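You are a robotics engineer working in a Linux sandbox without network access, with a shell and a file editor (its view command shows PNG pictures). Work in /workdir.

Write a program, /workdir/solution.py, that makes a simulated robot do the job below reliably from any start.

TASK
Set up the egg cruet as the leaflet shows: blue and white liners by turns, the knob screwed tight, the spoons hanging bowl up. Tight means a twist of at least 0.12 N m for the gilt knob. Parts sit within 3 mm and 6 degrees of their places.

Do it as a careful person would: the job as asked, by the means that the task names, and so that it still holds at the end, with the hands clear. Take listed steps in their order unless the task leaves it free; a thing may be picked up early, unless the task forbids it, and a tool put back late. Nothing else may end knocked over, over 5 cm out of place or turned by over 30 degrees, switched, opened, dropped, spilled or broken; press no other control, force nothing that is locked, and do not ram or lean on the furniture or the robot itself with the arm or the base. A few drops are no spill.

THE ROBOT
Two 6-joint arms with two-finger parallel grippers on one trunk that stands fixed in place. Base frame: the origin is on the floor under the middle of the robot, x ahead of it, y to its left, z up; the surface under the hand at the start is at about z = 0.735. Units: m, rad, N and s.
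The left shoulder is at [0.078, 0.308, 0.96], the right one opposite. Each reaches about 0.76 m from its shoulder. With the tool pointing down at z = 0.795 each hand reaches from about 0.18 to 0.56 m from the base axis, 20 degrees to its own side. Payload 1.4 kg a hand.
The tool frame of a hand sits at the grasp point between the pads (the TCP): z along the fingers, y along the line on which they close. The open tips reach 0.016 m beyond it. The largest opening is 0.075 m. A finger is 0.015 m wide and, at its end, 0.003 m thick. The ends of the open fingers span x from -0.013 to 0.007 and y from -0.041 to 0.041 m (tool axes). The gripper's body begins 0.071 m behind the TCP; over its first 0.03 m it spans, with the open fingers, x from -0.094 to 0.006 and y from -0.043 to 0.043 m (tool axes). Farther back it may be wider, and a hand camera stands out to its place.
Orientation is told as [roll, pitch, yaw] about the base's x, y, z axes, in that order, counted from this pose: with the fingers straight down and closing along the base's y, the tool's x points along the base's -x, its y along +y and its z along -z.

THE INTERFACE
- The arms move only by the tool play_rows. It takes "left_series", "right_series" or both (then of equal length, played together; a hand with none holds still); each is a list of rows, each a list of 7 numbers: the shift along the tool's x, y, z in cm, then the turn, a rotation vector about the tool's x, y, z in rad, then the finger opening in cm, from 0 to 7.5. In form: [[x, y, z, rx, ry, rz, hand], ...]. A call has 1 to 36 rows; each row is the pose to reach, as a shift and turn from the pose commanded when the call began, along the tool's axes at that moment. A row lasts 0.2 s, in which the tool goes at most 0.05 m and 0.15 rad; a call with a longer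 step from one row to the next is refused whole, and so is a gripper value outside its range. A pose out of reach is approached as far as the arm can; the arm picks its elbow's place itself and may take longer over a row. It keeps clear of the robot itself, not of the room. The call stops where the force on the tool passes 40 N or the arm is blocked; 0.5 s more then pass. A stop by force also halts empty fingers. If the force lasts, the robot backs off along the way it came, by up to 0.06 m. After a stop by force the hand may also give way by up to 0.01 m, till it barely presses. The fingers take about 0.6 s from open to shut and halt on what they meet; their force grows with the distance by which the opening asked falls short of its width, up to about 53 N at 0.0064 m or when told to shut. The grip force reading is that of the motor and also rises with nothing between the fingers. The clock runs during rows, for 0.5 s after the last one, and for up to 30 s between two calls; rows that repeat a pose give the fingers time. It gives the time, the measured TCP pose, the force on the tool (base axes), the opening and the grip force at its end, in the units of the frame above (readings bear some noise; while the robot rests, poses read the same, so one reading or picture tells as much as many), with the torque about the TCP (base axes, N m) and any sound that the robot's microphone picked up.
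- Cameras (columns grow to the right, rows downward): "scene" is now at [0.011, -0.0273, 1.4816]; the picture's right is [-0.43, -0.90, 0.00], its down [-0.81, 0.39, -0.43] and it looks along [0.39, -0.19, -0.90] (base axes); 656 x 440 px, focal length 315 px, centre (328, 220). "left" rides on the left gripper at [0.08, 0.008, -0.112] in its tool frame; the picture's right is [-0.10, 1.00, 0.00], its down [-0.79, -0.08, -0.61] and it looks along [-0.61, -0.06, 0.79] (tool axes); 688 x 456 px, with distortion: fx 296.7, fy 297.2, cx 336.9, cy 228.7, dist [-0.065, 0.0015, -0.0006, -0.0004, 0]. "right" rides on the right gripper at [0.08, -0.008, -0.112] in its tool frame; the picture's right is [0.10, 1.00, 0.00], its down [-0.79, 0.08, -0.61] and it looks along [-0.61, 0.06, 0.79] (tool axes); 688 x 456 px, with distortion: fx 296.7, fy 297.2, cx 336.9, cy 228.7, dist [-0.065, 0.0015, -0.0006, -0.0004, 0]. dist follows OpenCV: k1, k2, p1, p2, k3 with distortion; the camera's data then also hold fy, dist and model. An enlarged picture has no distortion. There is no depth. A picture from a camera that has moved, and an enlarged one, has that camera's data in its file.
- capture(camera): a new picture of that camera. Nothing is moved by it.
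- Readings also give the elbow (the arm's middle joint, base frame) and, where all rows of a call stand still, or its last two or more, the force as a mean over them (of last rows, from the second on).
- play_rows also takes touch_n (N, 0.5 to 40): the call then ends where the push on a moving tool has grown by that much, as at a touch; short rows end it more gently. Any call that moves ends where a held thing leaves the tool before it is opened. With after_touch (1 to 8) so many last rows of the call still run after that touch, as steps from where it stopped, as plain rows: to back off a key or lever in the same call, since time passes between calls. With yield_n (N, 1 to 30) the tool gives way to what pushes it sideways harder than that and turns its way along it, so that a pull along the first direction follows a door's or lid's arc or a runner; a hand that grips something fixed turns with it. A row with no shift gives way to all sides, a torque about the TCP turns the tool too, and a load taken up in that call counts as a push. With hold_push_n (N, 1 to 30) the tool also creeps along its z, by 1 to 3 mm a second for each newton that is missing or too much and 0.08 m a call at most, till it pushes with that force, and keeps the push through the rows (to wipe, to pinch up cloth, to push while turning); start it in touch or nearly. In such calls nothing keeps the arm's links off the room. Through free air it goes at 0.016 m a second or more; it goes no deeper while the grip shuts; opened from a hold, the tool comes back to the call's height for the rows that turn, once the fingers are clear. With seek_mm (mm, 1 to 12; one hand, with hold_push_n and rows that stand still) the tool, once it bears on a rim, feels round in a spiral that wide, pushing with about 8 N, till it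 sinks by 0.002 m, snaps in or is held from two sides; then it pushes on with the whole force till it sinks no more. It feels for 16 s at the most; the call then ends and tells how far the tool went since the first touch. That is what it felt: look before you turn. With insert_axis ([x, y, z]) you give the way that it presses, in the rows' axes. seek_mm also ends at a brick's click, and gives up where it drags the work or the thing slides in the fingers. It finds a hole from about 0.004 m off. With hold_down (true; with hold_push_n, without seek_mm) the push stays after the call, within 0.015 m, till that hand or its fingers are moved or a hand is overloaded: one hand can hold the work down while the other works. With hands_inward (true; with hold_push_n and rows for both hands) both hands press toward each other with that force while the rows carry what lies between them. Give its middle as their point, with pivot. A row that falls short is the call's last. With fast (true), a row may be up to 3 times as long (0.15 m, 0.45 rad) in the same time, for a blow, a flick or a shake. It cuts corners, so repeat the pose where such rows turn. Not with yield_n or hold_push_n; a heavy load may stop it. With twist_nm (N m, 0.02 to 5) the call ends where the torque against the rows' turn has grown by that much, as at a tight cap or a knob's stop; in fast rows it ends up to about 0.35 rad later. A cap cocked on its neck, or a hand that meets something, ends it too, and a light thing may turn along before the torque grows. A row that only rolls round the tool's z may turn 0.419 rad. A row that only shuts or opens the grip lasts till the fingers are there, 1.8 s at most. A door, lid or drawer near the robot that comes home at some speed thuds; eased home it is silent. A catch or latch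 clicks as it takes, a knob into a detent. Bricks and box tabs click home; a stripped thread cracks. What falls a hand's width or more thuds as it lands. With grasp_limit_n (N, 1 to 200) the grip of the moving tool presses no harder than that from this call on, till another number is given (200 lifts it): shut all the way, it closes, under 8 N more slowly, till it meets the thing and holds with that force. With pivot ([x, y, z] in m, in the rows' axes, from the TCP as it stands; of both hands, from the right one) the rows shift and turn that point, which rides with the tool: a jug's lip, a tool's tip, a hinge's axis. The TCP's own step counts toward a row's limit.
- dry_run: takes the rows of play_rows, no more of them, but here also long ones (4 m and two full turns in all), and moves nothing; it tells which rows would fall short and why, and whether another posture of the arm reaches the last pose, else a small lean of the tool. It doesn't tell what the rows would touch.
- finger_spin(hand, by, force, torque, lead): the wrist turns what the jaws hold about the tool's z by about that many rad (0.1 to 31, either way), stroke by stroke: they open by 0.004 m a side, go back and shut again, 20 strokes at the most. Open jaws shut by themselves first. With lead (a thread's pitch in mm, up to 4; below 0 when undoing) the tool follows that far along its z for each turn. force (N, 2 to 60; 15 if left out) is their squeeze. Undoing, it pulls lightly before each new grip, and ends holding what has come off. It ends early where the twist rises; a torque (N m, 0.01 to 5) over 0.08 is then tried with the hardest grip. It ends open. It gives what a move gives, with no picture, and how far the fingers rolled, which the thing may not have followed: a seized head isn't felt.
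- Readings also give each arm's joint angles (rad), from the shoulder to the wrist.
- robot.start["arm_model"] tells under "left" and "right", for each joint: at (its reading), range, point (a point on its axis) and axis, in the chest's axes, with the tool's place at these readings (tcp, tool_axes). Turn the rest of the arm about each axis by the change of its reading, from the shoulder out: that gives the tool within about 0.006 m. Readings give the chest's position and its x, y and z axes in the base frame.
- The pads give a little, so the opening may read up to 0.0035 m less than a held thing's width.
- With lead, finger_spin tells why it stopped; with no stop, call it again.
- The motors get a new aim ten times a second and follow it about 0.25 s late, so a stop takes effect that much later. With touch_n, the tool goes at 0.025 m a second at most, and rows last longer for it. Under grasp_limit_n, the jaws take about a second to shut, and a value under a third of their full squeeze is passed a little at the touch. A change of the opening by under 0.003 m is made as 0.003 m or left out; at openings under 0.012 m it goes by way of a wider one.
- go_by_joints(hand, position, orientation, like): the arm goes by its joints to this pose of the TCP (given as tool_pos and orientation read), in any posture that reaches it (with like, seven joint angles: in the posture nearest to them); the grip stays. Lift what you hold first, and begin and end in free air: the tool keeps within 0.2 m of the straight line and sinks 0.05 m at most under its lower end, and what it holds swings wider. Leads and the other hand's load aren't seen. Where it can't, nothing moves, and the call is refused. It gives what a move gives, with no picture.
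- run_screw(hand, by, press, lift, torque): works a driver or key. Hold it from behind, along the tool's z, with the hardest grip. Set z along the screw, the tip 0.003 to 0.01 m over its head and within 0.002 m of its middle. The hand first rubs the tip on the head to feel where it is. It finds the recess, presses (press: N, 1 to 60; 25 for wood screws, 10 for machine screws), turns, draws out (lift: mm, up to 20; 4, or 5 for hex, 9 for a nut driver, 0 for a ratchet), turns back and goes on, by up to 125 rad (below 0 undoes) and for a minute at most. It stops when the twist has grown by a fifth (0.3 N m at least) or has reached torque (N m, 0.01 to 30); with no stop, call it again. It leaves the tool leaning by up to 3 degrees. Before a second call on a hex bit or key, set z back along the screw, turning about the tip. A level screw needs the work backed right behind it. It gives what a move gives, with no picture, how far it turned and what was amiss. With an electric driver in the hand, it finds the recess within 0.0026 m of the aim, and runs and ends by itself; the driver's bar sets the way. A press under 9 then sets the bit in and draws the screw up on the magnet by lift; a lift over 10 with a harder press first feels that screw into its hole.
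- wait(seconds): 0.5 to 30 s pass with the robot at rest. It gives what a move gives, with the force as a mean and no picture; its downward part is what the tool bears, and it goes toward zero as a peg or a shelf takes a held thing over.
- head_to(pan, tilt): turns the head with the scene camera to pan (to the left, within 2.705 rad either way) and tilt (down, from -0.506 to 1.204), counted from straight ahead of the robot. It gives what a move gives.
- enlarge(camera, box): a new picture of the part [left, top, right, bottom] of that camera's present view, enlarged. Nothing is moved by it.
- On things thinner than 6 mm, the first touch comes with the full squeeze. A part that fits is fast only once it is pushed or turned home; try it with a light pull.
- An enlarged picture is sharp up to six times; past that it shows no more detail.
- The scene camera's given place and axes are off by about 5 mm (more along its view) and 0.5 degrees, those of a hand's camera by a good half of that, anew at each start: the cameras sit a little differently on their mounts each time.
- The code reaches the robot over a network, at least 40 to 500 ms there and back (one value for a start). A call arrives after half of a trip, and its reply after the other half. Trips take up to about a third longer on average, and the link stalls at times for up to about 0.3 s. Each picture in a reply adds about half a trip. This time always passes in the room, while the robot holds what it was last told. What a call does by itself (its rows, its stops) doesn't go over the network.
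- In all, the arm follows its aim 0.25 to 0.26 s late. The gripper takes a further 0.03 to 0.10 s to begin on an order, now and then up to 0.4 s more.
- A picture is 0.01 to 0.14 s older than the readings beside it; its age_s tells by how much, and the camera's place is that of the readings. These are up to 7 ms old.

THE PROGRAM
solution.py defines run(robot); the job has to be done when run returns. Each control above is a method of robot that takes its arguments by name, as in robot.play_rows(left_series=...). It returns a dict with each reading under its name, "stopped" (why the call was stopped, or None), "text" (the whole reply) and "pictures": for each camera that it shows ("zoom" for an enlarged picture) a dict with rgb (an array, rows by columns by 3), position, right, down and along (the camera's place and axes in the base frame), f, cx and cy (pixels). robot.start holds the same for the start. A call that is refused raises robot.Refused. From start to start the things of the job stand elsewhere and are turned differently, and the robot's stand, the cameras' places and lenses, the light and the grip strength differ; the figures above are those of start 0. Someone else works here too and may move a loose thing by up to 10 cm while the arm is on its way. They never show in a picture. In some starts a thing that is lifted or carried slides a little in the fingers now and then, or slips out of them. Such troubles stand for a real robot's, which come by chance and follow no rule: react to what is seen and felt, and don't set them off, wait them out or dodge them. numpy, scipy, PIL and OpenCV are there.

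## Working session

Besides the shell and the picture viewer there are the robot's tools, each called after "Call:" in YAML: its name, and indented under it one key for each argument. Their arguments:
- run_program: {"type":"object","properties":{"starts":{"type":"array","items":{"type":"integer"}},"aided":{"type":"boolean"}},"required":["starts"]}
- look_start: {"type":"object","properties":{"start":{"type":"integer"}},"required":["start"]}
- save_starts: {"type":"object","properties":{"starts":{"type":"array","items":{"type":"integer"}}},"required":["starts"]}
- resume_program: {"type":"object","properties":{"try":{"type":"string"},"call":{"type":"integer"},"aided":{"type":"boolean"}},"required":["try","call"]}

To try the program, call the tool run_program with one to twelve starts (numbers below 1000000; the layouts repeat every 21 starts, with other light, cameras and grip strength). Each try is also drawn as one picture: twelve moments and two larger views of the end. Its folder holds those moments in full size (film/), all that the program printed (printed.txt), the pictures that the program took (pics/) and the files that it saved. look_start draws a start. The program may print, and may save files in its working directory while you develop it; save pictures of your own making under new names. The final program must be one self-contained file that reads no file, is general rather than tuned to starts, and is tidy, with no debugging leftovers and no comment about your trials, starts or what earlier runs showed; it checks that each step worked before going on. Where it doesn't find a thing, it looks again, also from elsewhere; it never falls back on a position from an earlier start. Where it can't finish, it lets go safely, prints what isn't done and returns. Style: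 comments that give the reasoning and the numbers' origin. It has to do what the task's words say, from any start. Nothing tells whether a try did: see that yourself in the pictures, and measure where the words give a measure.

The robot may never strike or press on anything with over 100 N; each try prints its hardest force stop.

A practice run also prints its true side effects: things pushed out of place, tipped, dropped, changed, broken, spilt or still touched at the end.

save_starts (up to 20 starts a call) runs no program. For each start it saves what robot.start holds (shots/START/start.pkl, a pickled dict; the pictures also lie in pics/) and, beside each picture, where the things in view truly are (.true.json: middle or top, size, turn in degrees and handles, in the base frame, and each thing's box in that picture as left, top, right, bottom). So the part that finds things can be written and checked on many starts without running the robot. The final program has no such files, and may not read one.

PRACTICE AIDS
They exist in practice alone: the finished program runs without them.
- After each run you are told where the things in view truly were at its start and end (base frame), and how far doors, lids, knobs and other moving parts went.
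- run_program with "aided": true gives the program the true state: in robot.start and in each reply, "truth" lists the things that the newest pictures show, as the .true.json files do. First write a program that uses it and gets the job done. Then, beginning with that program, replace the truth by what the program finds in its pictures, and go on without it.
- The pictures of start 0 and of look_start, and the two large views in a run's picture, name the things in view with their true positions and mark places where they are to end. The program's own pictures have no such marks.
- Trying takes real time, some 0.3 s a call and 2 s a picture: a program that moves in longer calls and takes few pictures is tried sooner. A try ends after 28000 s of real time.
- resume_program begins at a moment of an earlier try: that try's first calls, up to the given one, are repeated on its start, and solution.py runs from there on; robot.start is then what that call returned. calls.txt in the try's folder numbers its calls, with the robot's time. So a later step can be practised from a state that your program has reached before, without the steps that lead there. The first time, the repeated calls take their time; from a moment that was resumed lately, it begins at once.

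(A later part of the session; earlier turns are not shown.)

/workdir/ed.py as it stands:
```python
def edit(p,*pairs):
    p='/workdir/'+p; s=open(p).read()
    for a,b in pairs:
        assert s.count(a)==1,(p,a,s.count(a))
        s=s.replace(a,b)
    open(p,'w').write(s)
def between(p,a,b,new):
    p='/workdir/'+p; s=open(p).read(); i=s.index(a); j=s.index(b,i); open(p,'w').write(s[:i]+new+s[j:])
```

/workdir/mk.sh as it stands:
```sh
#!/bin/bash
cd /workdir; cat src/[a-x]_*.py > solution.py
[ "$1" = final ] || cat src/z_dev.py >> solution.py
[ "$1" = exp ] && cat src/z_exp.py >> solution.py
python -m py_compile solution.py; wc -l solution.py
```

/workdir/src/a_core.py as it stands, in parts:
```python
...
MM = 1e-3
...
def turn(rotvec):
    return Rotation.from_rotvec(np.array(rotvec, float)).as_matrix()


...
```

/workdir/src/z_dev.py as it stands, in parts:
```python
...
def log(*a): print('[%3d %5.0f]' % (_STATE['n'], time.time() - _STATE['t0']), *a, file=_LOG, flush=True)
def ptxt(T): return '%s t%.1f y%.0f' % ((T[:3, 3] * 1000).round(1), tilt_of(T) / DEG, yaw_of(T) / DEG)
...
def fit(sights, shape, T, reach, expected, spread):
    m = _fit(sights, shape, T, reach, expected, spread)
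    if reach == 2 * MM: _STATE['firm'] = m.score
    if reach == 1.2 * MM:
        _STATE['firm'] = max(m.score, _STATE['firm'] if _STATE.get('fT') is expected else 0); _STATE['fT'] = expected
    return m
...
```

```bash
cd /workdir && python - <<'E'
from ed import *
edit('src/z_dev.py',("    if reach == 2 * MM: _STATE['firm'] = m.score\n","    if reach == 2 * MM: _STATE['firm'] = m.score\n    if reach == 1 * MM: log('  CHECK', shape.name, ptxt(T), '%.2f' % m.score)\n"))
E
cat > ev.sh <<'E'
#!/bin/bash
# the unusual events of runs: ./ev.sh RUN [lines]
for d in /workdir/runs/$1*; do echo == ${d##*/} $(tail -1 $d/log.txt); grep -E "NOTE|TAKE|SURVEY.*(\{'|new .)|ENTER.*OFF|Error" $d/log.txt | sed -E 's/ +/ /g; s/NOTE //; s/Trying again: /!/; s/TAKE (inspect|look) left cost 0 (.*) turn.*/\1 \2/; s/ stand \[.*//; s/([0-9])\.[0-9]*/\1/g; s/array//g; s/^\[ ?([0-9]+) [0-9]+\]/\1/; s/ -> .* (seat|RELAY)/ \1/; s/SURVEY missing//' | tail -n +2 | grep -vE "TAKE.* t[0-3] y-?[0-9]+ turn.*seat$|dropped|wait|tight z" | cut -c1-150 | head -${2:-50}; done
E
chmod +x ev.sh; ./mk.sh exp
```

```text
2292 solution.py
```

Call:
run_program:
  starts: [10,3,18,4,12]

```text
start 10: the program crashed; ended at 4063 s after 1994 calls; force stops 0; side effects: none; picture: runs/031_start10/film.png
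truly, at the start (base frame, m): silver egg cup middle [0.323, 0.094, 0.764], turned -70.0 degrees; blue china liner middle [0.425, 0.117, 0.76], turned -90.0 degrees; silver egg cup middle [0.59, -0.068, 0.764], turned -171.0 degrees; white china liner middle [0.482, 0.225, 0.76], turned 94.0 degrees; silver egg cup middle [0.353, 0.169, 0.764], turned 127.0 degrees; blue china liner middle [0.397, 0.262, 0.76], turned -104.0 degrees; silver egg cup middle [0.335, -0.305, 0.764], turned -90.0 degrees; white china liner middle [0.496, -0.245, 0.76], turned 86.0 degrees; silver egg cup middle [0.353, 0.33, 0.764], turned 162.0 degrees; blue china liner middle [0.41, -0.344, 0.76], turned -83.0 degrees; silver egg cup middle [0.352, -0.2, 0.764], turned -15.0 degrees; white china liner middle [0.475, -0.388, 0.76], turned -55.0 degrees; spoon ring middle [0.606, -0.192, 0.752], turned -112.0 degrees; egg spoon middle [0.549, 0.057, 0.798], turned -90.0 degrees; egg spoon middle [0.549, 0.107, 0.798], turned -90.0 degrees; egg spoon middle [0.549, 0.157, 0.798], turned -90.0 degrees
truly, at the end (base frame, m): silver egg cup middle [0.486, -0.015, 0.78], turned -101.0 degrees; blue china liner middle [0.487, -0.015, 0.8], turned -28.0 degrees; silver egg cup middle [0.419, -0.132, 0.78], turned -126.0 degrees; white china liner middle [0.421, 0.024, 0.8], turned 34.0 degrees; silver egg cup middle [0.352, -0.014, 0.78], turned 126.0 degrees; blue china liner middle [0.351, -0.014, 0.8], turned -134.0 degrees; silver egg cup middle [0.351, -0.092, 0.78], turned -15.0 degrees; white china liner middle [0.486, -0.092, 0.8], turned 136.0 degrees; silver egg cup middle [0.42, 0.025, 0.78], turned 160.0 degrees; blue china liner middle [0.418, -0.132, 0.8], turned -53.0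 degrees; silver egg cup middle [0.486, -0.093, 0.78], turned -105.0 degrees; white china liner middle [0.35, -0.093, 0.8], turned -26.0 degrees; spoon ring middle [0.419, -0.054, 0.852], turned -88.0 degrees; egg spoon middle [0.38, -0.056, 0.832], turned -93.0 degrees; egg spoon middle [0.376, -0.216, 0.748], turned 45.0 degrees; egg spoon middle [0.399, -0.021, 0.832], turned -145.0 degrees
Trying again: dropped.
Trying again: the blue liner is not where it was.
Trying again: dropped.
Trying again: dropped.
Trying again: dropped.
Trying again: the knob is not where it was.
Trying again: dropped.
Trying again: the spoon does not go onto its seat.
Trying again: dropped.
Trying again: no spoon is where one seemed to be.
Trying again: no spoon is where one seemed to be.
Trying again: no spoon is where one seemed to be.
Trying again: no spoon is where one seemed to be.
Trying again: the fingers met something on their way down to the spoon.
Trying again: the spoon is not between the fingers.
Trying again: no spoon is where one seemed to be.
Trying again: no spoon is where one seemed to be.
Trying again: no spoon is where one seemed to be.
Trying again: no spoon is where one seemed to be.
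Trying again: no spoon is to be seen.
Trying again: no spoon is to be seen.
Trying again: no spoon is to be seen.
Trying again: no spoon is to be seen.
Trying again: no spoon is to be seen.
Trying again: no spoon is to be seen.
Trying again: no spoon is to be seen.
too many calls

start 3: the program ran to its end; ended at 2121 s after 1073 calls; force stops 0; side effects: none; picture: runs/031_start3/film.png
truly, at the start (base frame, m): silver egg cup middle [0.444, 0.102, 0.764], turned 15.0 degrees; blue china liner middle [0.324, 0.109, 0.76], turned 127.0 degrees; silver egg cup middle [0.548, -0.102, 0.764], turned 166.0 degrees; white china liner middle [0.284, 0.229, 0.76], turned 112.0 degrees; silver egg cup middle [0.577, 0.302, 0.76], turned -148.0 degrees; blue china liner middle [0.426, 0.264, 0.76], turned -15.0 degrees; silver egg cup middle [0.262, -0.201, 0.764], turned -27.0 degrees; white china liner middle [0.369, -0.242, 0.76], turned 139.0 degrees; silver egg cup middle [0.35, 0.337, 0.764], turned 80.0 degrees; blue china liner middle [0.375, -0.305, 0.76], turned -90.0 degrees; silver egg cup middle [0.285, -0.311, 0.764], turned 125.0 degrees; white china liner middle [0.375, -0.387, 0.76], turned -90.0 degrees; spoon ring middle [0.545, -0.219, 0.752], turned -5.0 degrees; egg spoon middle [0.499, 0.057, 0.798], turned -90.0 degrees; egg spoon middle [0.499, 0.107, 0.798], turned -90.0 degrees; egg spoon middle [0.499, 0.157, 0.798], turned -90.0 degrees
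truly, at the end (base frame, m): silver egg cup middle [0.303, -0.015, 0.78], turned -45.0 degrees; blue china liner middle [0.303, -0.014, 0.8], turned 172.0 degrees; silver egg cup middle [0.437, -0.092, 0.78], turned -120.0 degrees; white china liner middle [0.371, 0.024, 0.8], turned -159.0 degrees; silver egg cup middle [0.371, 0.025, 0.78], turned 150.0 degrees; blue china liner middle [0.439, -0.015, 0.8], turned -15.0 degrees; silver egg cup middle [0.302, -0.092, 0.78], turned 93.0 degrees; white china liner middle [0.302, -0.092, 0.8], turned 139.0 degrees; silver egg cup middle [0.439, -0.015, 0.78], turned 92.0 degrees; blue china liner middle [0.369, -0.131, 0.8], turned -29.0 degrees; silver egg cup middle [0.37, -0.131, 0.78], turned 79.0 degrees; white china liner middle [0.438, -0.093, 0.8], turned -76.0 degrees; spoon ring middle [0.37, -0.054, 0.852], turned 30.0 degrees; egg spoon middle [0.391, -0.02, 0.832], turned 154.0 degrees; egg spoon middle [0.35, -0.089, 0.832], turned -32.0 degrees; egg spoon middle [0.47, 0.058, 0.748], turned -11.0 degrees
Trying again: dropped.
Trying again: dropped.
Trying again: dropped.
Trying again: dropped.
Trying again: dropped.
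Trying again: dropped.
Trying again: dropped.
Trying again: no hand can bring the spoon to its place.
Trying again: no hand can bring the spoon to its place.
Trying again: no hand can bring the spoon to its place.
Trying again: no hand can bring the spoon to its place.
Trying again: no hand can bring the spoon to its place.
Trying again: no hand can bring the spoon to its place.
Trying again: no hand can bring the spoon to its place.
Not finished: no hand can bring the spoon to its place.
Not in place: 1 x spoon

start 18: the program ran to its end; ended at 2666 s after 1102 calls; force stops 0; side effects: none; picture: runs/031_start18/film.png
truly, at the start (base frame, m): silver egg cup middle [0.262, 0.16, 0.764], turned 75.0 degrees; blue china liner middle [0.417, 0.164, 0.76], turned 110.0 degrees; silver egg cup middle [0.524, -0.067, 0.764], turned 162.0 degrees; white china liner middle [0.358, 0.266, 0.76], turned -129.0 degrees; silver egg cup middle [0.273, 0.24, 0.764], turned -21.0 degrees; blue china liner middle [0.407, 0.377, 0.76], turned 9.0 degrees; silver egg cup middle [0.307, -0.265, 0.764], turned 36.0 degrees; white china liner middle [0.391, -0.159, 0.76], turned -2.0 degrees; silver egg cup middle [0.326, 0.362, 0.764], turned 83.0 degrees; blue china liner middle [0.375, -0.255, 0.76], turned -90.0 degrees; silver egg cup middle [0.452, -0.165, 0.764], turned 174.0 degrees; white china liner middle [0.375, -0.318, 0.76], turned -170.0 degrees; spoon ring middle [0.558, -0.237, 0.752], turned 95.0 degrees; egg spoon middle [0.499, 0.107, 0.798], turned -90.0 degrees; egg spoon middle [0.499, 0.157, 0.798], turned -90.0 degrees; egg spoon middle [0.499, 0.207, 0.798], turned -90.0 degrees
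truly, at the end (base frame, m): silver egg cup middle [0.303, -0.042, 0.78], turned -46.0 degrees; blue china liner middle [0.302, 0.037, 0.8], turned -177.0 degrees; silver egg cup middle [0.438, 0.035, 0.78], turned 144.0 degrees; white china liner middle [0.371, 0.076, 0.8], turned 138.0 degrees; silver egg cup middle [0.302, 0.036, 0.78], turned 142.0 degrees; blue china liner middle [0.437, 0.035, 0.8], turned -83.0 degrees; silver egg cup middle [0.37, -0.08, 0.78], turned 6.0 degrees; white china liner middle [0.303, -0.043, 0.8], turned -152.0 degrees; silver egg cup middle [0.371, 0.075, 0.78], turned 68.0 degrees; blue china liner middle [0.37, -0.081, 0.8], turned -166.0 degrees; silver egg cup middle [0.438, -0.042, 0.78], turned 143.0 degrees; white china liner middle [0.437, -0.042, 0.8], turned -90.0 degrees; spoon ring middle [0.37, -0.003, 0.852], turned 150.0 degrees; egg spoon middle [0.433, 0.069, 0.763], turned 157.0 degrees; egg spoon middle [0.427, 0.154, 0.748], turned -87.0 degrees; egg spoon middle [0.33, -0.003, 0.832], turned -92.0 degrees
Trying again: the cup is not where it was.
Trying again: dropped.
Trying again: dropped.
Trying again: dropped.
Trying again: dropped.
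Trying again: the knob has turned in the fingers.
Trying again: dropped.
Trying again: dropped.
Trying again: no spoon is where one seemed to be.
Trying again: no spoon is where one seemed to be.
Trying again: no spoon is where one seemed to be.
Trying again: no spoon is where one seemed to be.
Trying again: no hand can bring the spoon to its place.
Trying again: no hand can bring the spoon to its place.
Trying again: no hand can bring the spoon to its place.
Trying again: no hand can bring the spoon to its place.
Trying again: no hand can bring the spoon to its place.
Trying again: no hand can bring the spoon to its place.
Trying again: no hand can bring the spoon to its place.
Not finished: no hand can bring the spoon to its place.
Not in place: 2 x spoon

start 4: the program crashed; ended at 3840 s after 1998 calls; force stops 0; side effects: none; picture: runs/031_start4/film.png
truly, at the start (base frame, m): silver egg cup middle [0.335, -0.033, 0.764], turned -90.0 degrees; blue china liner middle [0.459, -0.011, 0.76], turned 91.0 degrees; silver egg cup middle [0.424, -0.369, 0.764], turned -65.0 degrees; white china liner middle [0.431, 0.092, 0.76], turned 55.0 degrees; silver egg cup middle [0.357, 0.079, 0.764], turned 155.0 degrees; blue china liner middle [0.486, 0.163, 0.76], turned -5.0 degrees; silver egg cup middle [0.406, -0.461, 0.764], turned 129.0 degrees; white china liner middle [0.507, -0.35, 0.76], turned 147.0 degrees; silver egg cup middle [0.361, 0.168, 0.764], turned -31.0 degrees; blue china liner middle [0.485, -0.473, 0.76], turned 127.0 degrees; silver egg cup middle [0.335, -0.537, 0.764], turned -90.0 degrees; white china liner middle [0.425, -0.537, 0.76], turned -90.0 degrees; spoon ring middle [0.629, -0.471, 0.75], turned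 22.0 degrees; egg spoon middle [0.549, -0.093, 0.798], turned -90.0 degrees; egg spoon middle [0.549, -0.043, 0.798], turned -90.0 degrees; egg spoon middle [0.549, 0.007, 0.798], turned -90.0 degrees
truly, at the end (base frame, m): silver egg cup middle [0.42, -0.125, 0.78], turned -46.0 degrees; blue china liner middle [0.488, -0.164, 0.8], turned 15.0 degrees; silver egg cup middle [0.487, -0.243, 0.78], turned -66.0 degrees; white china liner middle [0.419, -0.125, 0.8], turned 10.0 degrees; silver egg cup middle [0.488, -0.164, 0.78], turned 121.0 degrees; blue china liner middle [0.352, -0.164, 0.8], turned -20.0 degrees; silver egg cup middle [0.352, -0.242, 0.78], turned -171.0 degrees; white china liner middle [0.486, -0.244, 0.8], turned 146.0 degrees; silver egg cup middle [0.352, -0.163, 0.78], turned -23.0 degrees; blue china liner middle [0.419, -0.282, 0.8], turned 120.0 degrees; silver egg cup middle [0.419, -0.282, 0.78], turned -105.0 degrees; white china liner middle [0.351, -0.242, 0.8], turned -16.0 degrees; spoon ring middle [0.42, -0.203, 0.852], turned 92.0 degrees; egg spoon middle [0.459, -0.202, 0.832], turned -90.0 degrees; egg spoon middle [0.439, -0.17, 0.832], turned 156.0 degrees; egg spoon middle [0.466, -0.185, 0.807], turned -18.0 degrees
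Trying again: dropped.
Trying again: the cup is not where it was.
Trying again: dropped.
Trying again: the ring is held fast.
Trying again: the ring is held fast.
Trying again: dropped.
Trying again: dropped.
Trying again: dropped.
Trying again: dropped.
Trying again: no spoon is where one seemed to be.
Trying again: no spoon is where one seemed to be.
Trying again: no spoon is where one seemed to be.
Trying again: no spoon is where one seemed to be.
Trying again: no spoon is where one seemed to be.
Trying again: no spoon is where one seemed to be.
Trying again: no spoon is where one seemed to be.
Trying again: no spoon is where one seemed to be.
Trying again: no spoon is where one seemed to be.
Trying again: no spoon is where one seemed to be.
Trying again: dropped.
Trying again: no blue liner is where one seemed to be.
Trying again: no blue liner is where one seemed to be.
Trying again: no blue liner is where one seemed to be.
Trying again: no blue liner is where one seemed to be.
Trying again: no blue liner is where one seemed to be.
Trying again: no blue liner is where one seemed to be.
Trying again: no blue liner is to be seen.
Trying again: no blue liner is to be seen.
Trying again: no blue liner is to be seen.
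Trying again: no blue liner is to be seen.
Trying again: no blue liner is to be seen.
too many calls

start 12: the program ran to its end; ended at 3699 s after 1992 calls; force stops 0; side effects: none; picture: runs/031_start12/film.png
truly, at the start (base frame, m): silver egg cup middle [0.292, 0.002, 0.764], turned -133.0 degrees; blue china liner middle [0.375, 0.07, 0.76], turned -128.0 degrees; silver egg cup middle [0.235, -0.323, 0.764], turned -90.0 degrees; white china liner middle [0.382, 0.141, 0.76], turned -14.0 degrees; silver egg cup middle [0.39, 0.0, 0.764], turned -18.0 degrees; blue china liner middle [0.239, 0.222, 0.76], turned -88.0 degrees; silver egg cup middle [0.495, -0.374, 0.764], turned 139.0 degrees; white china liner middle [0.308, -0.328, 0.76], turned -127.0 degrees; silver egg cup middle [0.205, 0.132, 0.764], turned 176.0 degrees; blue china liner middle [0.325, -0.405, 0.76], turned -90.0 degrees; silver egg cup middle [0.201, -0.418, 0.764], turned -44.0 degrees; white china liner middle [0.325, -0.487, 0.76], turned -90.0 degrees; spoon ring middle [0.536, -0.199, 0.75], turned -111.0 degrees; egg spoon middle [0.449, -0.043, 0.798], turned -90.0 degrees; egg spoon middle [0.449, 0.007, 0.798], turned -90.0 degrees; egg spoon middle [0.449, 0.057, 0.798], turned -90.0 degrees
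truly, at the end (base frame, m): silver egg cup middle [0.32, -0.075, 0.78], turned -134.0 degrees; blue china liner middle [0.388, -0.114, 0.8], turned 127.0 degrees; silver egg cup middle [0.253, -0.191, 0.78], turned -179.0 degrees; white china liner middle [0.319, -0.074, 0.8], turned -85.0 degrees; silver egg cup middle [0.387, -0.115, 0.78], turned -136.0 degrees; blue china liner middle [0.253, -0.113, 0.8], turned 98.0 degrees; silver egg cup middle [0.388, -0.192, 0.78], turned 140.0 degrees; white china liner middle [0.388, -0.191, 0.8], turned -24.0 degrees; silver egg cup middle [0.253, -0.113, 0.78], turned -79.0 degrees; blue china liner middle [0.32, -0.231, 0.8], turned 75.0 degrees; silver egg cup middle [0.32, -0.231, 0.78], turned -89.0 degrees; white china liner middle [0.252, -0.191, 0.8], turned -30.0 degrees; spoon ring middle [0.32, -0.153, 0.852], turned -91.0 degrees; egg spoon middle [0.449, -0.043, 0.798], turned -90.0 degrees; egg spoon middle [0.449, 0.007, 0.798], turned -90.0 degrees; egg spoon middle [0.449, 0.057, 0.798], turned -90.0 degrees
Trying again: dropped.
Trying again: dropped.
Trying again: the blue liner is not where it was.
Trying again: dropped.
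Trying again: dropped.
Trying again: no knob is where one seemed to be.
Trying again: no knob is where one seemed to be.
Trying again: no knob is where one seemed to be.
Trying again: no knob is where one seemed to be.
Trying again: no knob is where one seemed to be.
Trying again: no knob is to be seen.
Trying again: no knob is to be seen.
Trying again: no knob is to be seen.
Trying again: no knob is to be seen.
Trying again: no knob is where one seemed to be.
Trying again: no knob is to be seen.
Trying again: no knob is where one seemed to be.
Trying again: no knob is to be seen.
Trying again: no knob is where one seemed to be.
Trying again: no knob is to be seen.
Trying again: no knob is where one seemed to be.
Trying again: no knob is to be seen.
Trying again: no knob is to be seen.
Trying again: no knob is to be seen.
Trying again: no knob is to be seen.
Trying again: no knob is to be seen.
Trying again: no knob is to be seen.
Trying again: no knob is to be seen.
Not finished: no knob is where one seemed to be.
Not in place: 1 x knob, 6 x spoon
The knob is not screwed tight.
```

```bash
cd /workdir; ls; wc -l src/*; ls runs | tail -20
```

```text
__pycache__
ba.pkl
ba.py
ba2.py
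ba3.py
base.py
brief.py
dev.py
dims.py
ed.py
emu.py
ev.sh
fake.py
feas.py
fr.py
gm.py
grid.py
ids.py
kcal.py
kin.py
kmap.py
lag.pkl
mk.sh
mont.py
pics
prof.py
rec.pkl
rec.py
runs
seg.sh
sh.py
shots
shots.pkl
solution.py
src
start0
sv.py
t1.py
t10.py
t11.py
t12.py
t13.py
t14.py
t15.py
t16.py
t17.py
t18.py
t19.py
t2.py
t20.py
t21.py
t22.py
t23.py
t24.py
t3.py
t30.py
t31.py
t32.py
t33.py
t34.py
t35.py
t36.py
t37.py
t38.py
t39.py
t4.py
t40.py
t41.py
t42.py
t43.py
t44.py
t45.py
t46.py
t47.py
t48.py
t49.py
t5.py
t50.py
t51.py
t6.py
t7.py
t8.py
t9.py
tab.py
vis.py
z_exp_screw.py
   182 src/a_core.py
   246 src/b_shapes.py
   295 src/c_vision.py
   444 src/d_survey.py
   262 src/e_arm.py
   211 src/f_plan.py
   513 src/g_job.py
   118 src/z_dev.py
    21 src/z_exp.py
  2292 total
028_start6
028_start8
029_start10
029_start11
029_start13
029_start16
029_start17
029_start19
029_start7
029_start9
030_start10
030_start11
030_start15
030_start18
030_start3
031_start10
031_start12
031_start18
031_start3
031_start4
```

```bash
cd /workdir; cat src/g_job.py
```

```text
# ---------------------------------------------------------------- the job

def parking_pose(arm):
    """Beside its own shoulder, where the arm hides nothing of the table from the head."""
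    return pose([0.12, 0.53 * arm.way, 0.97], leaning(1.3 * arm.way, 0.1))


class Job:
    PATIENCE = 8  # troubles in a row after which the job is given up

    def __init__(self, robot):
        self.robot, self.scene = robot, Scene(robot)
        self.arms = [Arm(robot, side) for side in ("left", "right")]
        self.planner = Planner(self.scene, self.arms)
        self.troubles, self.tight = 0, False
        self.sought = Counter()  # the parts that the hands have looked for in vain

    # ------------------------------------------------------------ seeing from the hand
    # The hand's place is sure to a few mm only. So each picture is also searched for the stand or the
    # rack. That gives `drift`, which takes poses from the scene to where this hand sees them.

    def hiding(self, arm, drift, *without):
        return arm.solids + [(solid, drift @ T) for solid, T in solids(self.scene.things, *without)]

    def sight_host(self, arm, view, host, window, others=()):
        """The drift of the stand or the rack, with all that is on it."""
        shape, rest = self.scene.whole(host)
        tilt = min(0.07, 4 * window)
        guesses = host.pose @ spun(np.arange(-int(tilt / 0.03), int(tilt / 0.03) + 1) * 0.03)
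        match = locate(view, shape, guesses, (window, window, 0.6 * window), doubt(window / 2, tilt),
                       rest + arm.solids + list(others))
        if match.score < LIKELY:
            raise Trouble(f"the {arm.side} hand can't make out the {host.shape.name}")
        return match.pose @ inv(host.pose)

    def sight_loose(self, arm, thing):
        """Where a part seems to be from the hand that hovers over it. The head has placed it to a
        cm. A spoon is too thin to tell its distance, so its tip is placed by the rack."""
        shape = thing.shape
        view = arm.look(carry(thing.pose, shape.cloud[::20]), 0.05 if thing.host else 0.025)
        drift, window, spread = np.eye(4), (0.018, 0.018, 0.012), doubt(0.008, 0.04)
        if thing.host:
            drift = self.sight_host(arm, view, thing.host, 0.015)
            window, spread = [3 * MM] * 3, doubt(1 * MM, [0.03, 0.03, 0.15])
        elif thing.inspected:
            window, spread = (0.012, 0.012, 0.005), doubt(3 * MM, 0.04)
        match = locate_part(view, shape, [drift @ thing.pose], window, spread, self.hiding(arm, drift, thing))
        if match.score < LIKELY:
            self.scene.things.remove(thing)
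            raise Trouble(f"the {shape.name} is not where it was")
        return match.pose

    def sight_load(self, arm, own, side=None):
        """How the part sits in the fingers, by the hand's own sight and perhaps one from the side. The
        pads keep it centred, but it may slide along them or swing about their middle; a wide search
        has to match clearly better to be believed."""
        shape, T = arm.load.shape, arm.tool @ arm.load.pose
        axes, pad = arm.tool[:3, :3], carry(arm.tool, PAD)
        tight = doubt([1.5 * MM, 0.7 * MM, 1.5 * MM], [0.02, 0.05, 0.03], axes, T[:3, 3] - pad)
        loose = doubt([4 * MM, 1 * MM, 4 * MM], [0.03, 0.1, 0.05], axes, T[:3, 3] - pad)
        firm = max((fit([own], shape, shifted(T, axes @ shift), 1.2 * MM, T, tight)  # mirror images mislead one fit
                    for shift in lattice(1.5 * MM, 2 * MM, 0, 2 * MM)), key=lambda match: match.score)
        swings = [swung(T, pad, a * DEG * axes[:, 1]) for a in range(-24, 25, 2 if shape is SPOON else 4)]
        slid = locate_part(own[0], shape, swings, [8 * MM] * 3, loose, own[1])
        match = slid if slid.score > firm.score + 0.08 else firm
        if match.score < 0.25:
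            raise Trouble(f"the {shape.name} can't be made out in the fingers")
        if side:
            both = fit_across(own, side, shape, match.pose, loose)
            match = both if both.score > 0.17 else match  # a finger may be in the way
        arm.load.pose = inv(arm.tool) @ match.pose

    def look_at_stand(self, arm, shape, T, others=()):
        """A picture of a part at T and of the stand round about it, and the stand's drift."""
        marks = carry(self.scene.stand.pose, polar(0.09, np.arange(12) * 30 * DEG))
        view = arm.look(np.vstack([marks[flat(marks - T[:3, 3]) < 0.11], carry(T, shape.cloud[::20])]), 0.015)
        return view, self.sight_host(arm, view, self.scene.stand, 0.008, shape.at(T) + list(others))

    def sight_ring(self, arm, drift, others):
        """The seated ring has a mm or so and some degrees of play. Gives its pose as the hand sees it."""
        ring, spoons = self.scene.seated(RING)[0], self.scene.seated(SPOON)
        view = arm.look(carry(drift @ ring.pose, RING.cloud[::20]), 0.005)
        match = locate_seated_ring(view, drift @ ring.pose, [Thing(SPOON, drift @ spoon.pose) for spoon in spoons],
                                   self.hiding(arm, drift, ring, *spoons) + others)
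        if match.score < LIKELY:
            raise Trouble(f"the {arm.side} hand can't make out the ring")
        return match.pose

    def sight_seat(self, arm, helper, goal):
        """Looks at the held part and its seat together, and gives `goal` as this hand sees it. The
        helper's picture is tied to this hand's by the stand, and then by the ring's middle."""
        shape, T, side = arm.load.shape, arm.tool @ arm.load.pose, None
        view, drift = self.look_at_stand(arm, shape, T)
        by_ring = shape in (KNOB, SPOON)
        ring = self.sight_ring(arm, drift, shape.at(T)) if by_ring else None
        if helper:
            seen = self.look_at_stand(helper, shape, T, arm.solids)[1]
            tie = drift @ inv(seen)
            if by_ring:
                seen = tie @ self.sight_ring(helper, seen, shape.at(T) + arm.solids)
                tie = shifted(tie, (ring - seen)[:3, 3])
            closer = helper.look(carry(inv(tie) @ T, shape.cloud[::20]), 0.01)
            closer.camera = tie @ closer.camera
            side = closer, self.hiding(arm, drift) + helper.solids
        self.sight_load(arm, (view, self.hiding(arm, drift)), side)
        goal = drift @ goal
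        if shape is SPOON:
            self.scene.turn_ring(inv(drift) @ ring)
            holes = carry(ring, [place[:3, 3] + 5 * MM * UP for place in HOLE_PLACES])
            return shifted(goal, min(holes - carry(goal, mouth(shape)), key=flat))
        return goal

    # ------------------------------------------------------------ finding the hand by the stand

    def viewpoints(self, arm, middle, slants, distances):
        """Tool poses, clear of all things, from which the camera sees `middle` at these slants from
        the upright, between or beyond the fingertips."""
        poses = []
        for heading, pitch, slant, far in product(np.arange(24) * 15 * DEG, range(0, 51, 10), slants, distances):
            if 8 < slant - pitch < 38:
                R = leaning(heading, pitch * DEG)
                eye = middle + far * polar(-np.sin(slant * DEG), heading, np.cos(slant * DEG))
                poses.append(pose(eye - R @ arm.mount[:3, 3], R))
        poses = np.array(poses)
        q, reserve = arm.chain.inverse(poses)
        poses = poses[(reserve > 0.01) & (np.abs(q[:, 5]) < 2) & (poses[:, 2, 3] > self.scene.middle[2] + 0.09)]
        return poses[self.planner.terrain_for(arm).room(poses, hand_cloud(75)) > 0.027]

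    def tour(self, arm, middle, count, by_posture=False):
        """Takes the hand to places of the camera, or to postures, as unlike as may be, and yields at each.
        The highest comes first, since the hand's place may still be unsure."""
        arm.opening, terrain = 0.075, self.planner.terrain_for(arm)
        poses = self.viewpoints(arm, middle, (35, 45, 55), (0.27, 0.31, 0.35))
        traits = unit((poses @ arm.mount)[:, :3, 3] - middle)
        if by_posture:
            traits = arm.chain.inverse(poses)[0] * [1, 1, 1, 1, 1, 0.4]
        merits = 100 + poses[:, 2, 3]
        while count and merits.any():
            best = np.argmax(merits)
            apart = np.linalg.norm(traits - traits[best], axis=1)
            if arm.can_travel(poses[best], terrain):
                arm.travel(poses[best], terrain)
                count, merits = count - 1, np.minimum(merits, apart)
                yield
            else:
                merits *= apart > 0.2

    def can_share(self, arm, helper, goal, depth):
        """Asks the robot whether the helper can go to its goal, and the arm then sink by `depth` beside
        it with a cm to spare."""
        way = helper.sketch(goal, self.planner.terrain_for(helper))
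        nearer = 0.01 * unit((goal - arm.tool)[:3, 3] * [1, 1, 0])
        work = arm.chain.inverse([shifted(arm.aimed, nearer + z * UP) for z in np.linspace(0.02, -depth, 6)])[0]
        reply = self.robot.dry_run(**{arm.side + "_series": arm.rows([*[arm.aim] * len(way), *work]),
                                      helper.side + "_series": helper.rows([*way, *[way[-1]] * len(work)])})
        return "fall short" not in reply["text"]

    def call_helper(self, arm, depth):
        """Brings the other hand, on its own side of this one, to where its camera sees the held part
        across this hand's line of sight. Gives that arm, or None if there is no such place."""
        helper, T = self.arms[arm is self.arms[0]], arm.tool @ arm.load.pose
        helper.opening, middle = 0.075, carry(T, 0.5 * arm.load.shape.middle)
        poses = self.viewpoints(helper, middle, (50, 60, 70), (0.28, 0.31, 0.35, 0.39, 0.43, 0.48))
        wrist, elbow = carry(arm.tool, WRIST), np.array(arm.reply[arm.side + "_elbow"])
        limb = cKDTree(np.vstack([along(arm.tool[:3, 3], wrist, 0.02), along(wrist, elbow, 0.02)]))
        wrists = (poses @ pose(WRIST))[:, :3, 3]
        gaps = limb.query(np.linspace(poses[:, :3, 3], wrists, 8))[0].min(0)
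        sights = (poses @ helper.mount)[:, :3, 3] - middle
        across = np.abs(unit(sights) @ arm.tool[:3, 1])
        merit = across / np.linalg.norm(sights, axis=1) ** 0.5
        merit *= (across > 0.35) & ((wrists - wrist)[:, 1] * helper.way > 0.15) & (gaps > 0.135)
        while merit.any():
            best = np.argmax(merit)
            with suppress(Trouble):
                if self.can_share(arm, helper, poses[best], depth):
                    break
            merit *= gaps > gaps[best] + 0.01
        else:
            return None
        helper.travel(poses[best], self.planner.terrain_for(helper))
        return helper

    def calibrate(self, arm):
        """Looks at the stand from several sides. The same pictures show the fingertips, which tell
        where the camera sits on the hand."""
        stand, views = self.scene.stand, []
        marks = carry(stand.pose, polar(0.078, np.arange(3) * 120 * DEG, 0.02))
        for _ in self.tour(arm, stand.pose[:3, 3] + 0.02 * UP, 4, by_posture=True):
            tips = carry(arm.tool, box((-0.02, 0.01), (-0.045, 0.045), (0.016,)))
            window = 0.02 if views else 0.04
            views.append(arm.look(np.vstack([around(stand.pose, 0.105), tips]), window))
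            arm.calibrate(carry(self.sight_host(arm, views[-1], stand, window), marks), marks)
        if not views:
            raise Trouble(f"the {arm.side} hand can't get a view of the stand")
        for view in views:
            view.camera = arm.mount
        lines, shifts = finger_lines(arm.width), lattice(1.5 * MM, 9 * MM, 9 * MM, 10 * MM)
        scores = sum(view.scan(lines, np.eye(4), shifts, 1.5 * MM) for view in views)
        fingers = fit([(view, []) for view in views], lines, pose(shifts[np.argmax(scores)]),
                      2 * MM, np.eye(4), doubt(4 * MM, 0.002))
        arm.seen_tcp = carry(inv(arm.mount), fingers.pose[:3, 3])
        arm.calibrate()

    def inspect(self, shapes, point):
        """The head can't tell how the small knob rests, nor a fallen part. So a hand looks at the point
        from three sides, for any of the shapes."""
        arm, sights, is_free = self.arms[int(point[1] < 0)], [], self.scene.free_test()
        for _ in self.tour(arm, point, 3):
            view = arm.look([point], 0.095 if SPOON in shapes else 0.055)
            sights.append((view, self.hiding(arm, np.eye(4))))
        found = [(match.score, Thing(shape, match.pose)) for shape in shapes if sights
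                 for match in locate_all_round(sights, shape, point, is_free)]
        if not found:
            self.scene.mirages.append(Thing(shapes[0], pose(point - shapes[0].middle)))
            raise Trouble(f"no {shapes[0].name} is where one seemed to be")
        thing = max(found, key=lambda pair: pair[0])[1]
        thing.inspected = True
        self.scene.things.append(thing)

    def look_round(self):
        """Searches with the hands' cameras, from several sides, for what the head does not find."""
        self.sought = Counter()
        for arm in self.arms:
            for middle in self.scene.middle + [[0.08, 0.27 * arm.way, 0], [0.05, 0, 0]]:
                for _ in self.tour(arm, middle, 3):
                    view = arm.look(around(pose(middle), 0.2))
                    self.scene.search(view, arm.look, middle, (0.2, 0.2), 3, arm.solids)
                    if not self.scene.missing():
                        return
            self.park(arm)
        self.sought, self.scene.mirages = self.scene.missing(), []

    # ------------------------------------------------------------ taking and setting down

    def take(self, plan):
        """Hovers, looks, comes down, grips and lifts the part clear."""
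        arm, thing, shape, handling = plan.arm, plan.thing, plan.thing.shape, HANDLING[plan.thing.shape]
        depth = self.planner.place_of(thing).entry
        arm.opening = max(handling.widths) + JAW_PLAY
        arm.travel(shifted(thing.pose @ plan.grip, HOVER * UP), self.planner.terrain())
        seen = self.sight_loose(arm, thing)
        grasp = aligned(seen, thing.pose) @ plan.grip
        arm.sink(shifted(grasp, 0.5 * HOVER * UP))
        if arm.lower(grasp) > 6 * MM:
            raise Trouble(f"the fingers met something on their way down to the {shape.name}")
        arm.jaws(0, grasp_limit_n=handling.squeeze)
        self.scene.things.remove(thing)
        if not any(0.5 * width < arm.width < width + 4 * MM for width in handling.widths):
            raise Trouble(f"the {shape.name} is not between the fingers")
        held = inv(arm.tool) @ seen
        if shape is SPOON and arm.width < 7 * MM:  # the bowl has turned into line with the pads
            held = held @ spun(wrap(np.arctan2(held[1, 1], held[1, 0]), np.pi))[0]
        held[1, 3] -= carry(held @ plan.grip, PAD)[1]  # the jaws have centred it
        arm.load, arm.load_width = Thing(shape, held), arm.width
        arm.rise(depth + 0.02, 0.005)

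    def best_goal(self, arm, places):
        """The place and the part's pose there that suit the hand best as it now holds the part."""
        options = []
        for place in places:
            goals = place.pose @ TURNS
            costs = HANDLING[arm.load.shape].setting[0] + pose_costs(
                arm, arm.width, goals @ inv(arm.load.pose), place.entry, self.planner.terrain_at(place.pose), 0)
            options += [(cost, place, goal) for cost, goal in zip(costs, goals) if np.isfinite(cost)]
        return min(options, key=lambda option: option[0])[1:] if options else (None, None)

    def line_up(self, arm, helper, place, goal, aside):
        """Brings the part to 4 mm over the seat's mouth, by two looks at both of them; `aside` shifts
        it along the line of sight. Gives the tool's pose with the part seated."""
        for gap in (10 * MM, 6 * MM):
            target = self.sight_seat(arm, helper, goal)
            target = shifted(target, aside * unit((target - arm.tool @ arm.mount)[:3, 3] * [1, 1, 0]))
            tool = target @ inv(arm.load.pose)
            if np.linalg.norm(difference(tool, arm.tool)[3:]) > 12 * DEG:
                raise Trouble(f"the {arm.load.shape.name} has turned in the fingers")
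            arm.sink(shifted(tool, (place.entry + gap) * UP), 0.003)
        for gap in (5 * MM, 4 * MM):  # the joints' friction leaves a miss that they can read
            if flat((arm.tool @ arm.load.pose - target)[:3, 3]) > 0.8 * MM:
                arm.sink(shifted(tool, (place.entry + gap) * UP), 0.003)
        return tool

    def insert(self, arm, helper, place, goal, tool):
        """One try to bring the part home, and 1.5 mm beyond so that it bears. A spoon first goes in by
        10 mm only, and the cameras make sure that its stem is in the hole. At the end it is led to
        where the hole belongs, which draws the ring back if that has turned."""
        depth = min(place.entry, 20 * MM)
        if arm.load.shape is SPOON:
            if arm.lower(shifted(tool, (place.entry - 10 * MM) * UP)) > 6 * MM:
                return False
            target = self.sight_seat(arm, helper, goal)
            if flat(carry(inv(arm.tool @ arm.load.pose) @ target, mouth(SPOON))) > 4 * MM:
                return False
            tool = target @ inv(arm.load.pose)
        home = arm.lower(shifted(tool, -1.5 * MM * UP)) - 1.5 * MM < max(0.5 * depth, 4 * MM)
        if home and arm.load.shape is SPOON and abs(self.scene.play) > 2 * DEG:
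            back = self.scene.stand.pose @ place.seat.place - self.scene.pose_on(place.seat)
            arm.sink(shifted(tool, 1.3 * back[:3, 3]), 0.002)
        return home

    def seat(self, arm, places):
        """Sets the held part on one of the seats and sees that it sits. The knob and the spoons fit too
        closely for one camera. Any part that has missed its seat, or seems to have slid in the fingers,
        gets the second one too."""
        shape, (place, goal) = arm.load.shape, self.best_goal(arm, places)
        if place is None:
            raise Trouble(f"the {shape.name} is held so that it can't be brought to its place")
        above = shifted(goal, (place.entry + 0.018) * UP)
        arm.travel(above @ inv(arm.load.pose), self.planner.terrain())
        # Pictures tell distance worst, so later tries go nearer and farther. A pitched hand gives way
        # forward when its load bears; the knob is aimed short, so that this slides it into the ring.
        helper, asides = None, (np.array([0, 0, -2, 2]) - 1.7 * (shape is KNOB)) * MM
        for k, aside in enumerate(asides):
            if not helper and (k or shape in (KNOB, SPOON)):
                helper = self.call_helper(arm, place.entry + 0.02)
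            held, tool = arm.load.pose, self.line_up(arm, helper, place, goal, aside)
            doubtful = not (k or helper) and np.linalg.norm(difference(arm.load.pose, held)[:3]) > 3.5 * MM
            if not doubtful and self.insert(arm, helper, place, goal, tool):
                break
            arm.rise((above - arm.tool @ arm.load.pose)[2, 3])
        else:
            raise Trouble(f"the {shape.name} does not go onto its seat")
        self.let_go(arm)
        view, drift = self.look_at_stand(arm, shape, goal)
        if shape is SPOON:
            self.scene.turn_ring(inv(drift) @ self.sight_ring(arm, drift, shape.at(drift @ goal)))
        match = locate_seated(view, shape, drift @ aligned(self.scene.pose_on(place.seat), goal),
                              self.hiding(arm, drift))
        if match.score < 0.3 or not self.scene.enter(place.seat, inv(drift) @ match.pose):
            raise Trouble(f"the {shape.name} does not sit as it should")

    def put_down(self, arm, places=()):
        """Sets the held part on the mat, where the next survey finds it. If it can't be laid flat, it
        is set down as slanted as the hand allows."""
        place, goal = self.best_goal(arm, places)
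        for tilt in (LYING, 70 * DEG, 50 * DEG, 30 * DEG):
            if place is None:
                place, goal = self.best_goal(arm, self.planner.spare_places(arm.load.shape, tilt))
        if place is None:
            raise Trouble(f"the {arm.load.shape.name} can't be put down anywhere")
        arm.travel(shifted(goal @ inv(arm.load.pose), 0.025 * UP), self.planner.terrain())
        with suppress(Trouble):  # if it can't be made out, the mat is still felt
            view = arm.look(carry(arm.tool @ arm.load.pose, arm.load.shape.cloud[::20]), 0.015)
            self.sight_load(arm, (view, arm.solids))
        arm.lower(shifted(goal @ inv(arm.load.pose), -3 * MM * UP))
        self.let_go(arm)

    def let_go(self, arm):
        arm.load = None
        arm.jaws(max(arm.width + JAW_PLAY, arm.opening))
        arm.rise(HOVER)

    def move_a_part(self, seats):
        """A part that a trouble has left in a hand gets one more try, and is then taken anew."""
        for arm in self.arms:
            if arm.load:
                seats = [seat for seat in seats if seat.shape is arm.load.shape]
                return self.seat(arm, self.planner.places(seats)) if self.troubles < 2 else self.put_down(arm)
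        if self.scene.missing() - self.sought:  # a part that isn't seen may get knocked over
            for point in self.scene.traces:
                if all(flat(point - mirage.middle) > 0.02 for mirage in self.scene.mirages):
                    return self.inspect(list(self.scene.missing()), point)
            return self.look_round()
        for thing in self.scene.loose(*(seat.shape for seat in seats)):
            if thing.doubtful:
                self.scene.things.remove(thing)
                return self.inspect([thing.shape], thing.middle)
        plan = self.planner.next_move(seats, 0.3 * max(self.troubles - 1, 0))
        self.take(plan)
        (self.seat if plan.place.seat else self.put_down)(plan.arm, [plan.place])

    # ------------------------------------------------------------ screwing

    def grip_knob(self, arm, knob, grip):
        """Looks how high the knob is now and takes hold of it, so lightly that the pads slip at little
        over 0.1 N m. Gives its pose as the hand sees it."""
        view, drift = self.look_at_stand(arm, KNOB, knob.pose)
        match = locate_on_post(view, drift @ knob.pose, self.hiding(arm, drift, knob))
        if match.score > LIKELY:
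            knob.pose = shifted(knob.pose, (inv(drift) @ match.pose - knob.pose)[2, 3] * UP)
        if arm.lower(drift @ knob.pose @ grip) > 6 * MM:
            raise Trouble("the fingers met something on their way down to the knob")
        arm.jaws(0, grasp_limit_n=12)
        if arm.width < 0.7 * KNOB_WIDTH:
            self.scene.things.remove(knob)
            raise Trouble("the knob is not on the post")
        return drift @ knob.pose

    def draw_tight(self, arm, axis, grip):
        """Turns on in steps of 7 degrees; the grip limits the twist by slipping, and gets firmer only
        while that is too small. 0.12 N m are asked for. The joints' friction adds up to 0.07 to the
        reading and now and then more, so two readings in a row have to show enough."""
        squeeze, enough = 22, 0
        for k in range(6):
            arm.jaws(0, grasp_limit_n=squeeze)
            arm.swing(axis, grip, -7 * DEG * (k + np.array([0.5, 1])))
            twist = self.robot.wait(seconds=1)[arm.side + "_torque"][2]
            enough = enough + 1 if twist > 0.19 else 0
            if enough == 2:
                return True
            squeeze += 5 * (0.08 < twist < 0.24)
        return False

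    def tighten(self):
        """Runs the knob down its six turns (6 mm) of thread, stroke by stroke, and draws it tight where
        the twist rises. Higher up such a rise is the wrist's friction or a crossed thread."""
        knob = self.scene.seated(KNOB)[0]
        arm, grip, sweep = self.planner.stroke(knob)
        arm.opening = KNOB_WIDTH + JAW_PLAY
        arm.travel(shifted(knob.pose @ grip, HOVER * UP), self.planner.terrain())
        met, turned, depths = False, 0.0, []
        while turned < 9 * 2 * np.pi and not self.tight:
            axis = self.grip_knob(arm, knob, grip)
            depths.append((self.scene.pose_on(knob.seat) - knob.pose)[2, 3])
            if np.median(depths[-3:]) > 3 * MM and (met or turned > 7 * 2 * np.pi):
                met, self.tight = False, self.draw_tight(arm, axis, grip)
            else:
                met = bool(arm.swing(axis, grip, np.linspace(0, -sweep, 30), twist_nm=0.1))
            angle = wrap(yaw_of(inv(axis) @ arm.tool @ inv(grip)) + np.pi / 2) - np.pi / 2
            turned += max(-angle, 1.0)
            arm.jaws(KNOB_WIDTH + JAW_PLAY)
            if not self.tight:
                arm.swing(axis, grip, np.linspace(angle, 0, 30))
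        arm.rise(HOVER)
        if not self.tight:
            raise Trouble("the knob does not get tight")

    # ------------------------------------------------------------ the whole

    def park(self, arm):
        """Gets the hand out of the head's sight. After a trouble it first comes straight up and clear."""
        if np.linalg.norm(difference(arm.aimed, parking_pose(arm))) < 0.15:
            return
        if self.troubles and arm.load:
            points = carry(arm.tool @ arm.load.pose, arm.load.shape.cloud)
            arm.rise(self.planner.terrain().depth(points) + 0.02)
        elif self.troubles:
            self.let_go(arm)
        arm.travel(parking_pose(arm), self.planner.terrain_for(arm))
        if not arm.load and np.abs(arm.q - arm.aim).max() > 0.03:  # three times what friction leaves:
            arm.aim, arm.lead = arm.q, 0.0  # the robot counts its rows from another pose than was thought

    def park_both(self):
        """The arm that came last leaves first; if it can't, the other one makes way."""
        earlier, later = sorted(self.arms, key=lambda arm: arm.came_at)
        with suppress(Trouble):
            self.park(later)
        self.park(earlier)
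        self.park(later)

    def persist(self, action, done, limit=4 * len(SEATS)):
        """Repeats the action, each time after a fresh look over the table, until it is done."""
        lost = False
        for _ in range(limit):
            try:
                if lost:
                    lost = False
                    self.look_round()
                self.park_both()
                if self.scene.rack:
                    self.scene.in_hand = [arm.load.shape for arm in self.arms if arm.load]
                    self.scene.survey()
                if done():
                    return
                action()
                self.troubles = 0
            except (Trouble, self.robot.Refused) as trouble:
                self.troubles, lost = self.troubles + 1, isinstance(trouble, NotFound)
                if self.troubles >= self.PATIENCE:
                    raise
                print(f"Trying again: {trouble}.")
        raise Trouble("it does not get any further")

    def work(self):
        """One move of the leaflet's first step that isn't done, which may be one that has come undone."""
        for seats in STEPS:
            if self.scene.open_seats(seats):
                return self.move_a_part(self.scene.open_seats(seats))
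            if seats[0].shape is KNOB and not self.tight:
                return self.tighten()

    def prepare(self):
        self.persist(self.scene.find_fixtures, lambda: self.scene.rack)
        for arm in self.arms:
            self.persist(lambda: self.calibrate(arm), lambda: arm.seen_tcp is not None)

    def give_up(self, reason):
        """Puts down what is held, clears the hands away and tells what is left to do."""
        for arm in self.arms:
            with suppress(Trouble, self.robot.Refused):
                if arm.load:
                    self.put_down(arm)
            with suppress(Trouble, self.robot.Refused):
                self.park(arm)
        left = Counter(seat.shape.name for seat in self.scene.open_seats(SEATS))
        print(f"Not finished: {reason}.")
        print("Not in place:", ", ".join(f"{count} x {name}" for name, count in left.items()) or "nothing")
        if not self.tight:
            print("The knob is not screwed tight.")

    def run(self):
        try:
            self.prepare()
            self.persist(self.work, lambda: self.tight and not self.scene.open_seats(SEATS))
        except (Trouble, self.robot.Refused) as trouble:
            self.give_up(trouble)
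        else:
            print("The cruet is set up.")


def run(robot):
    Job(robot).run()
```

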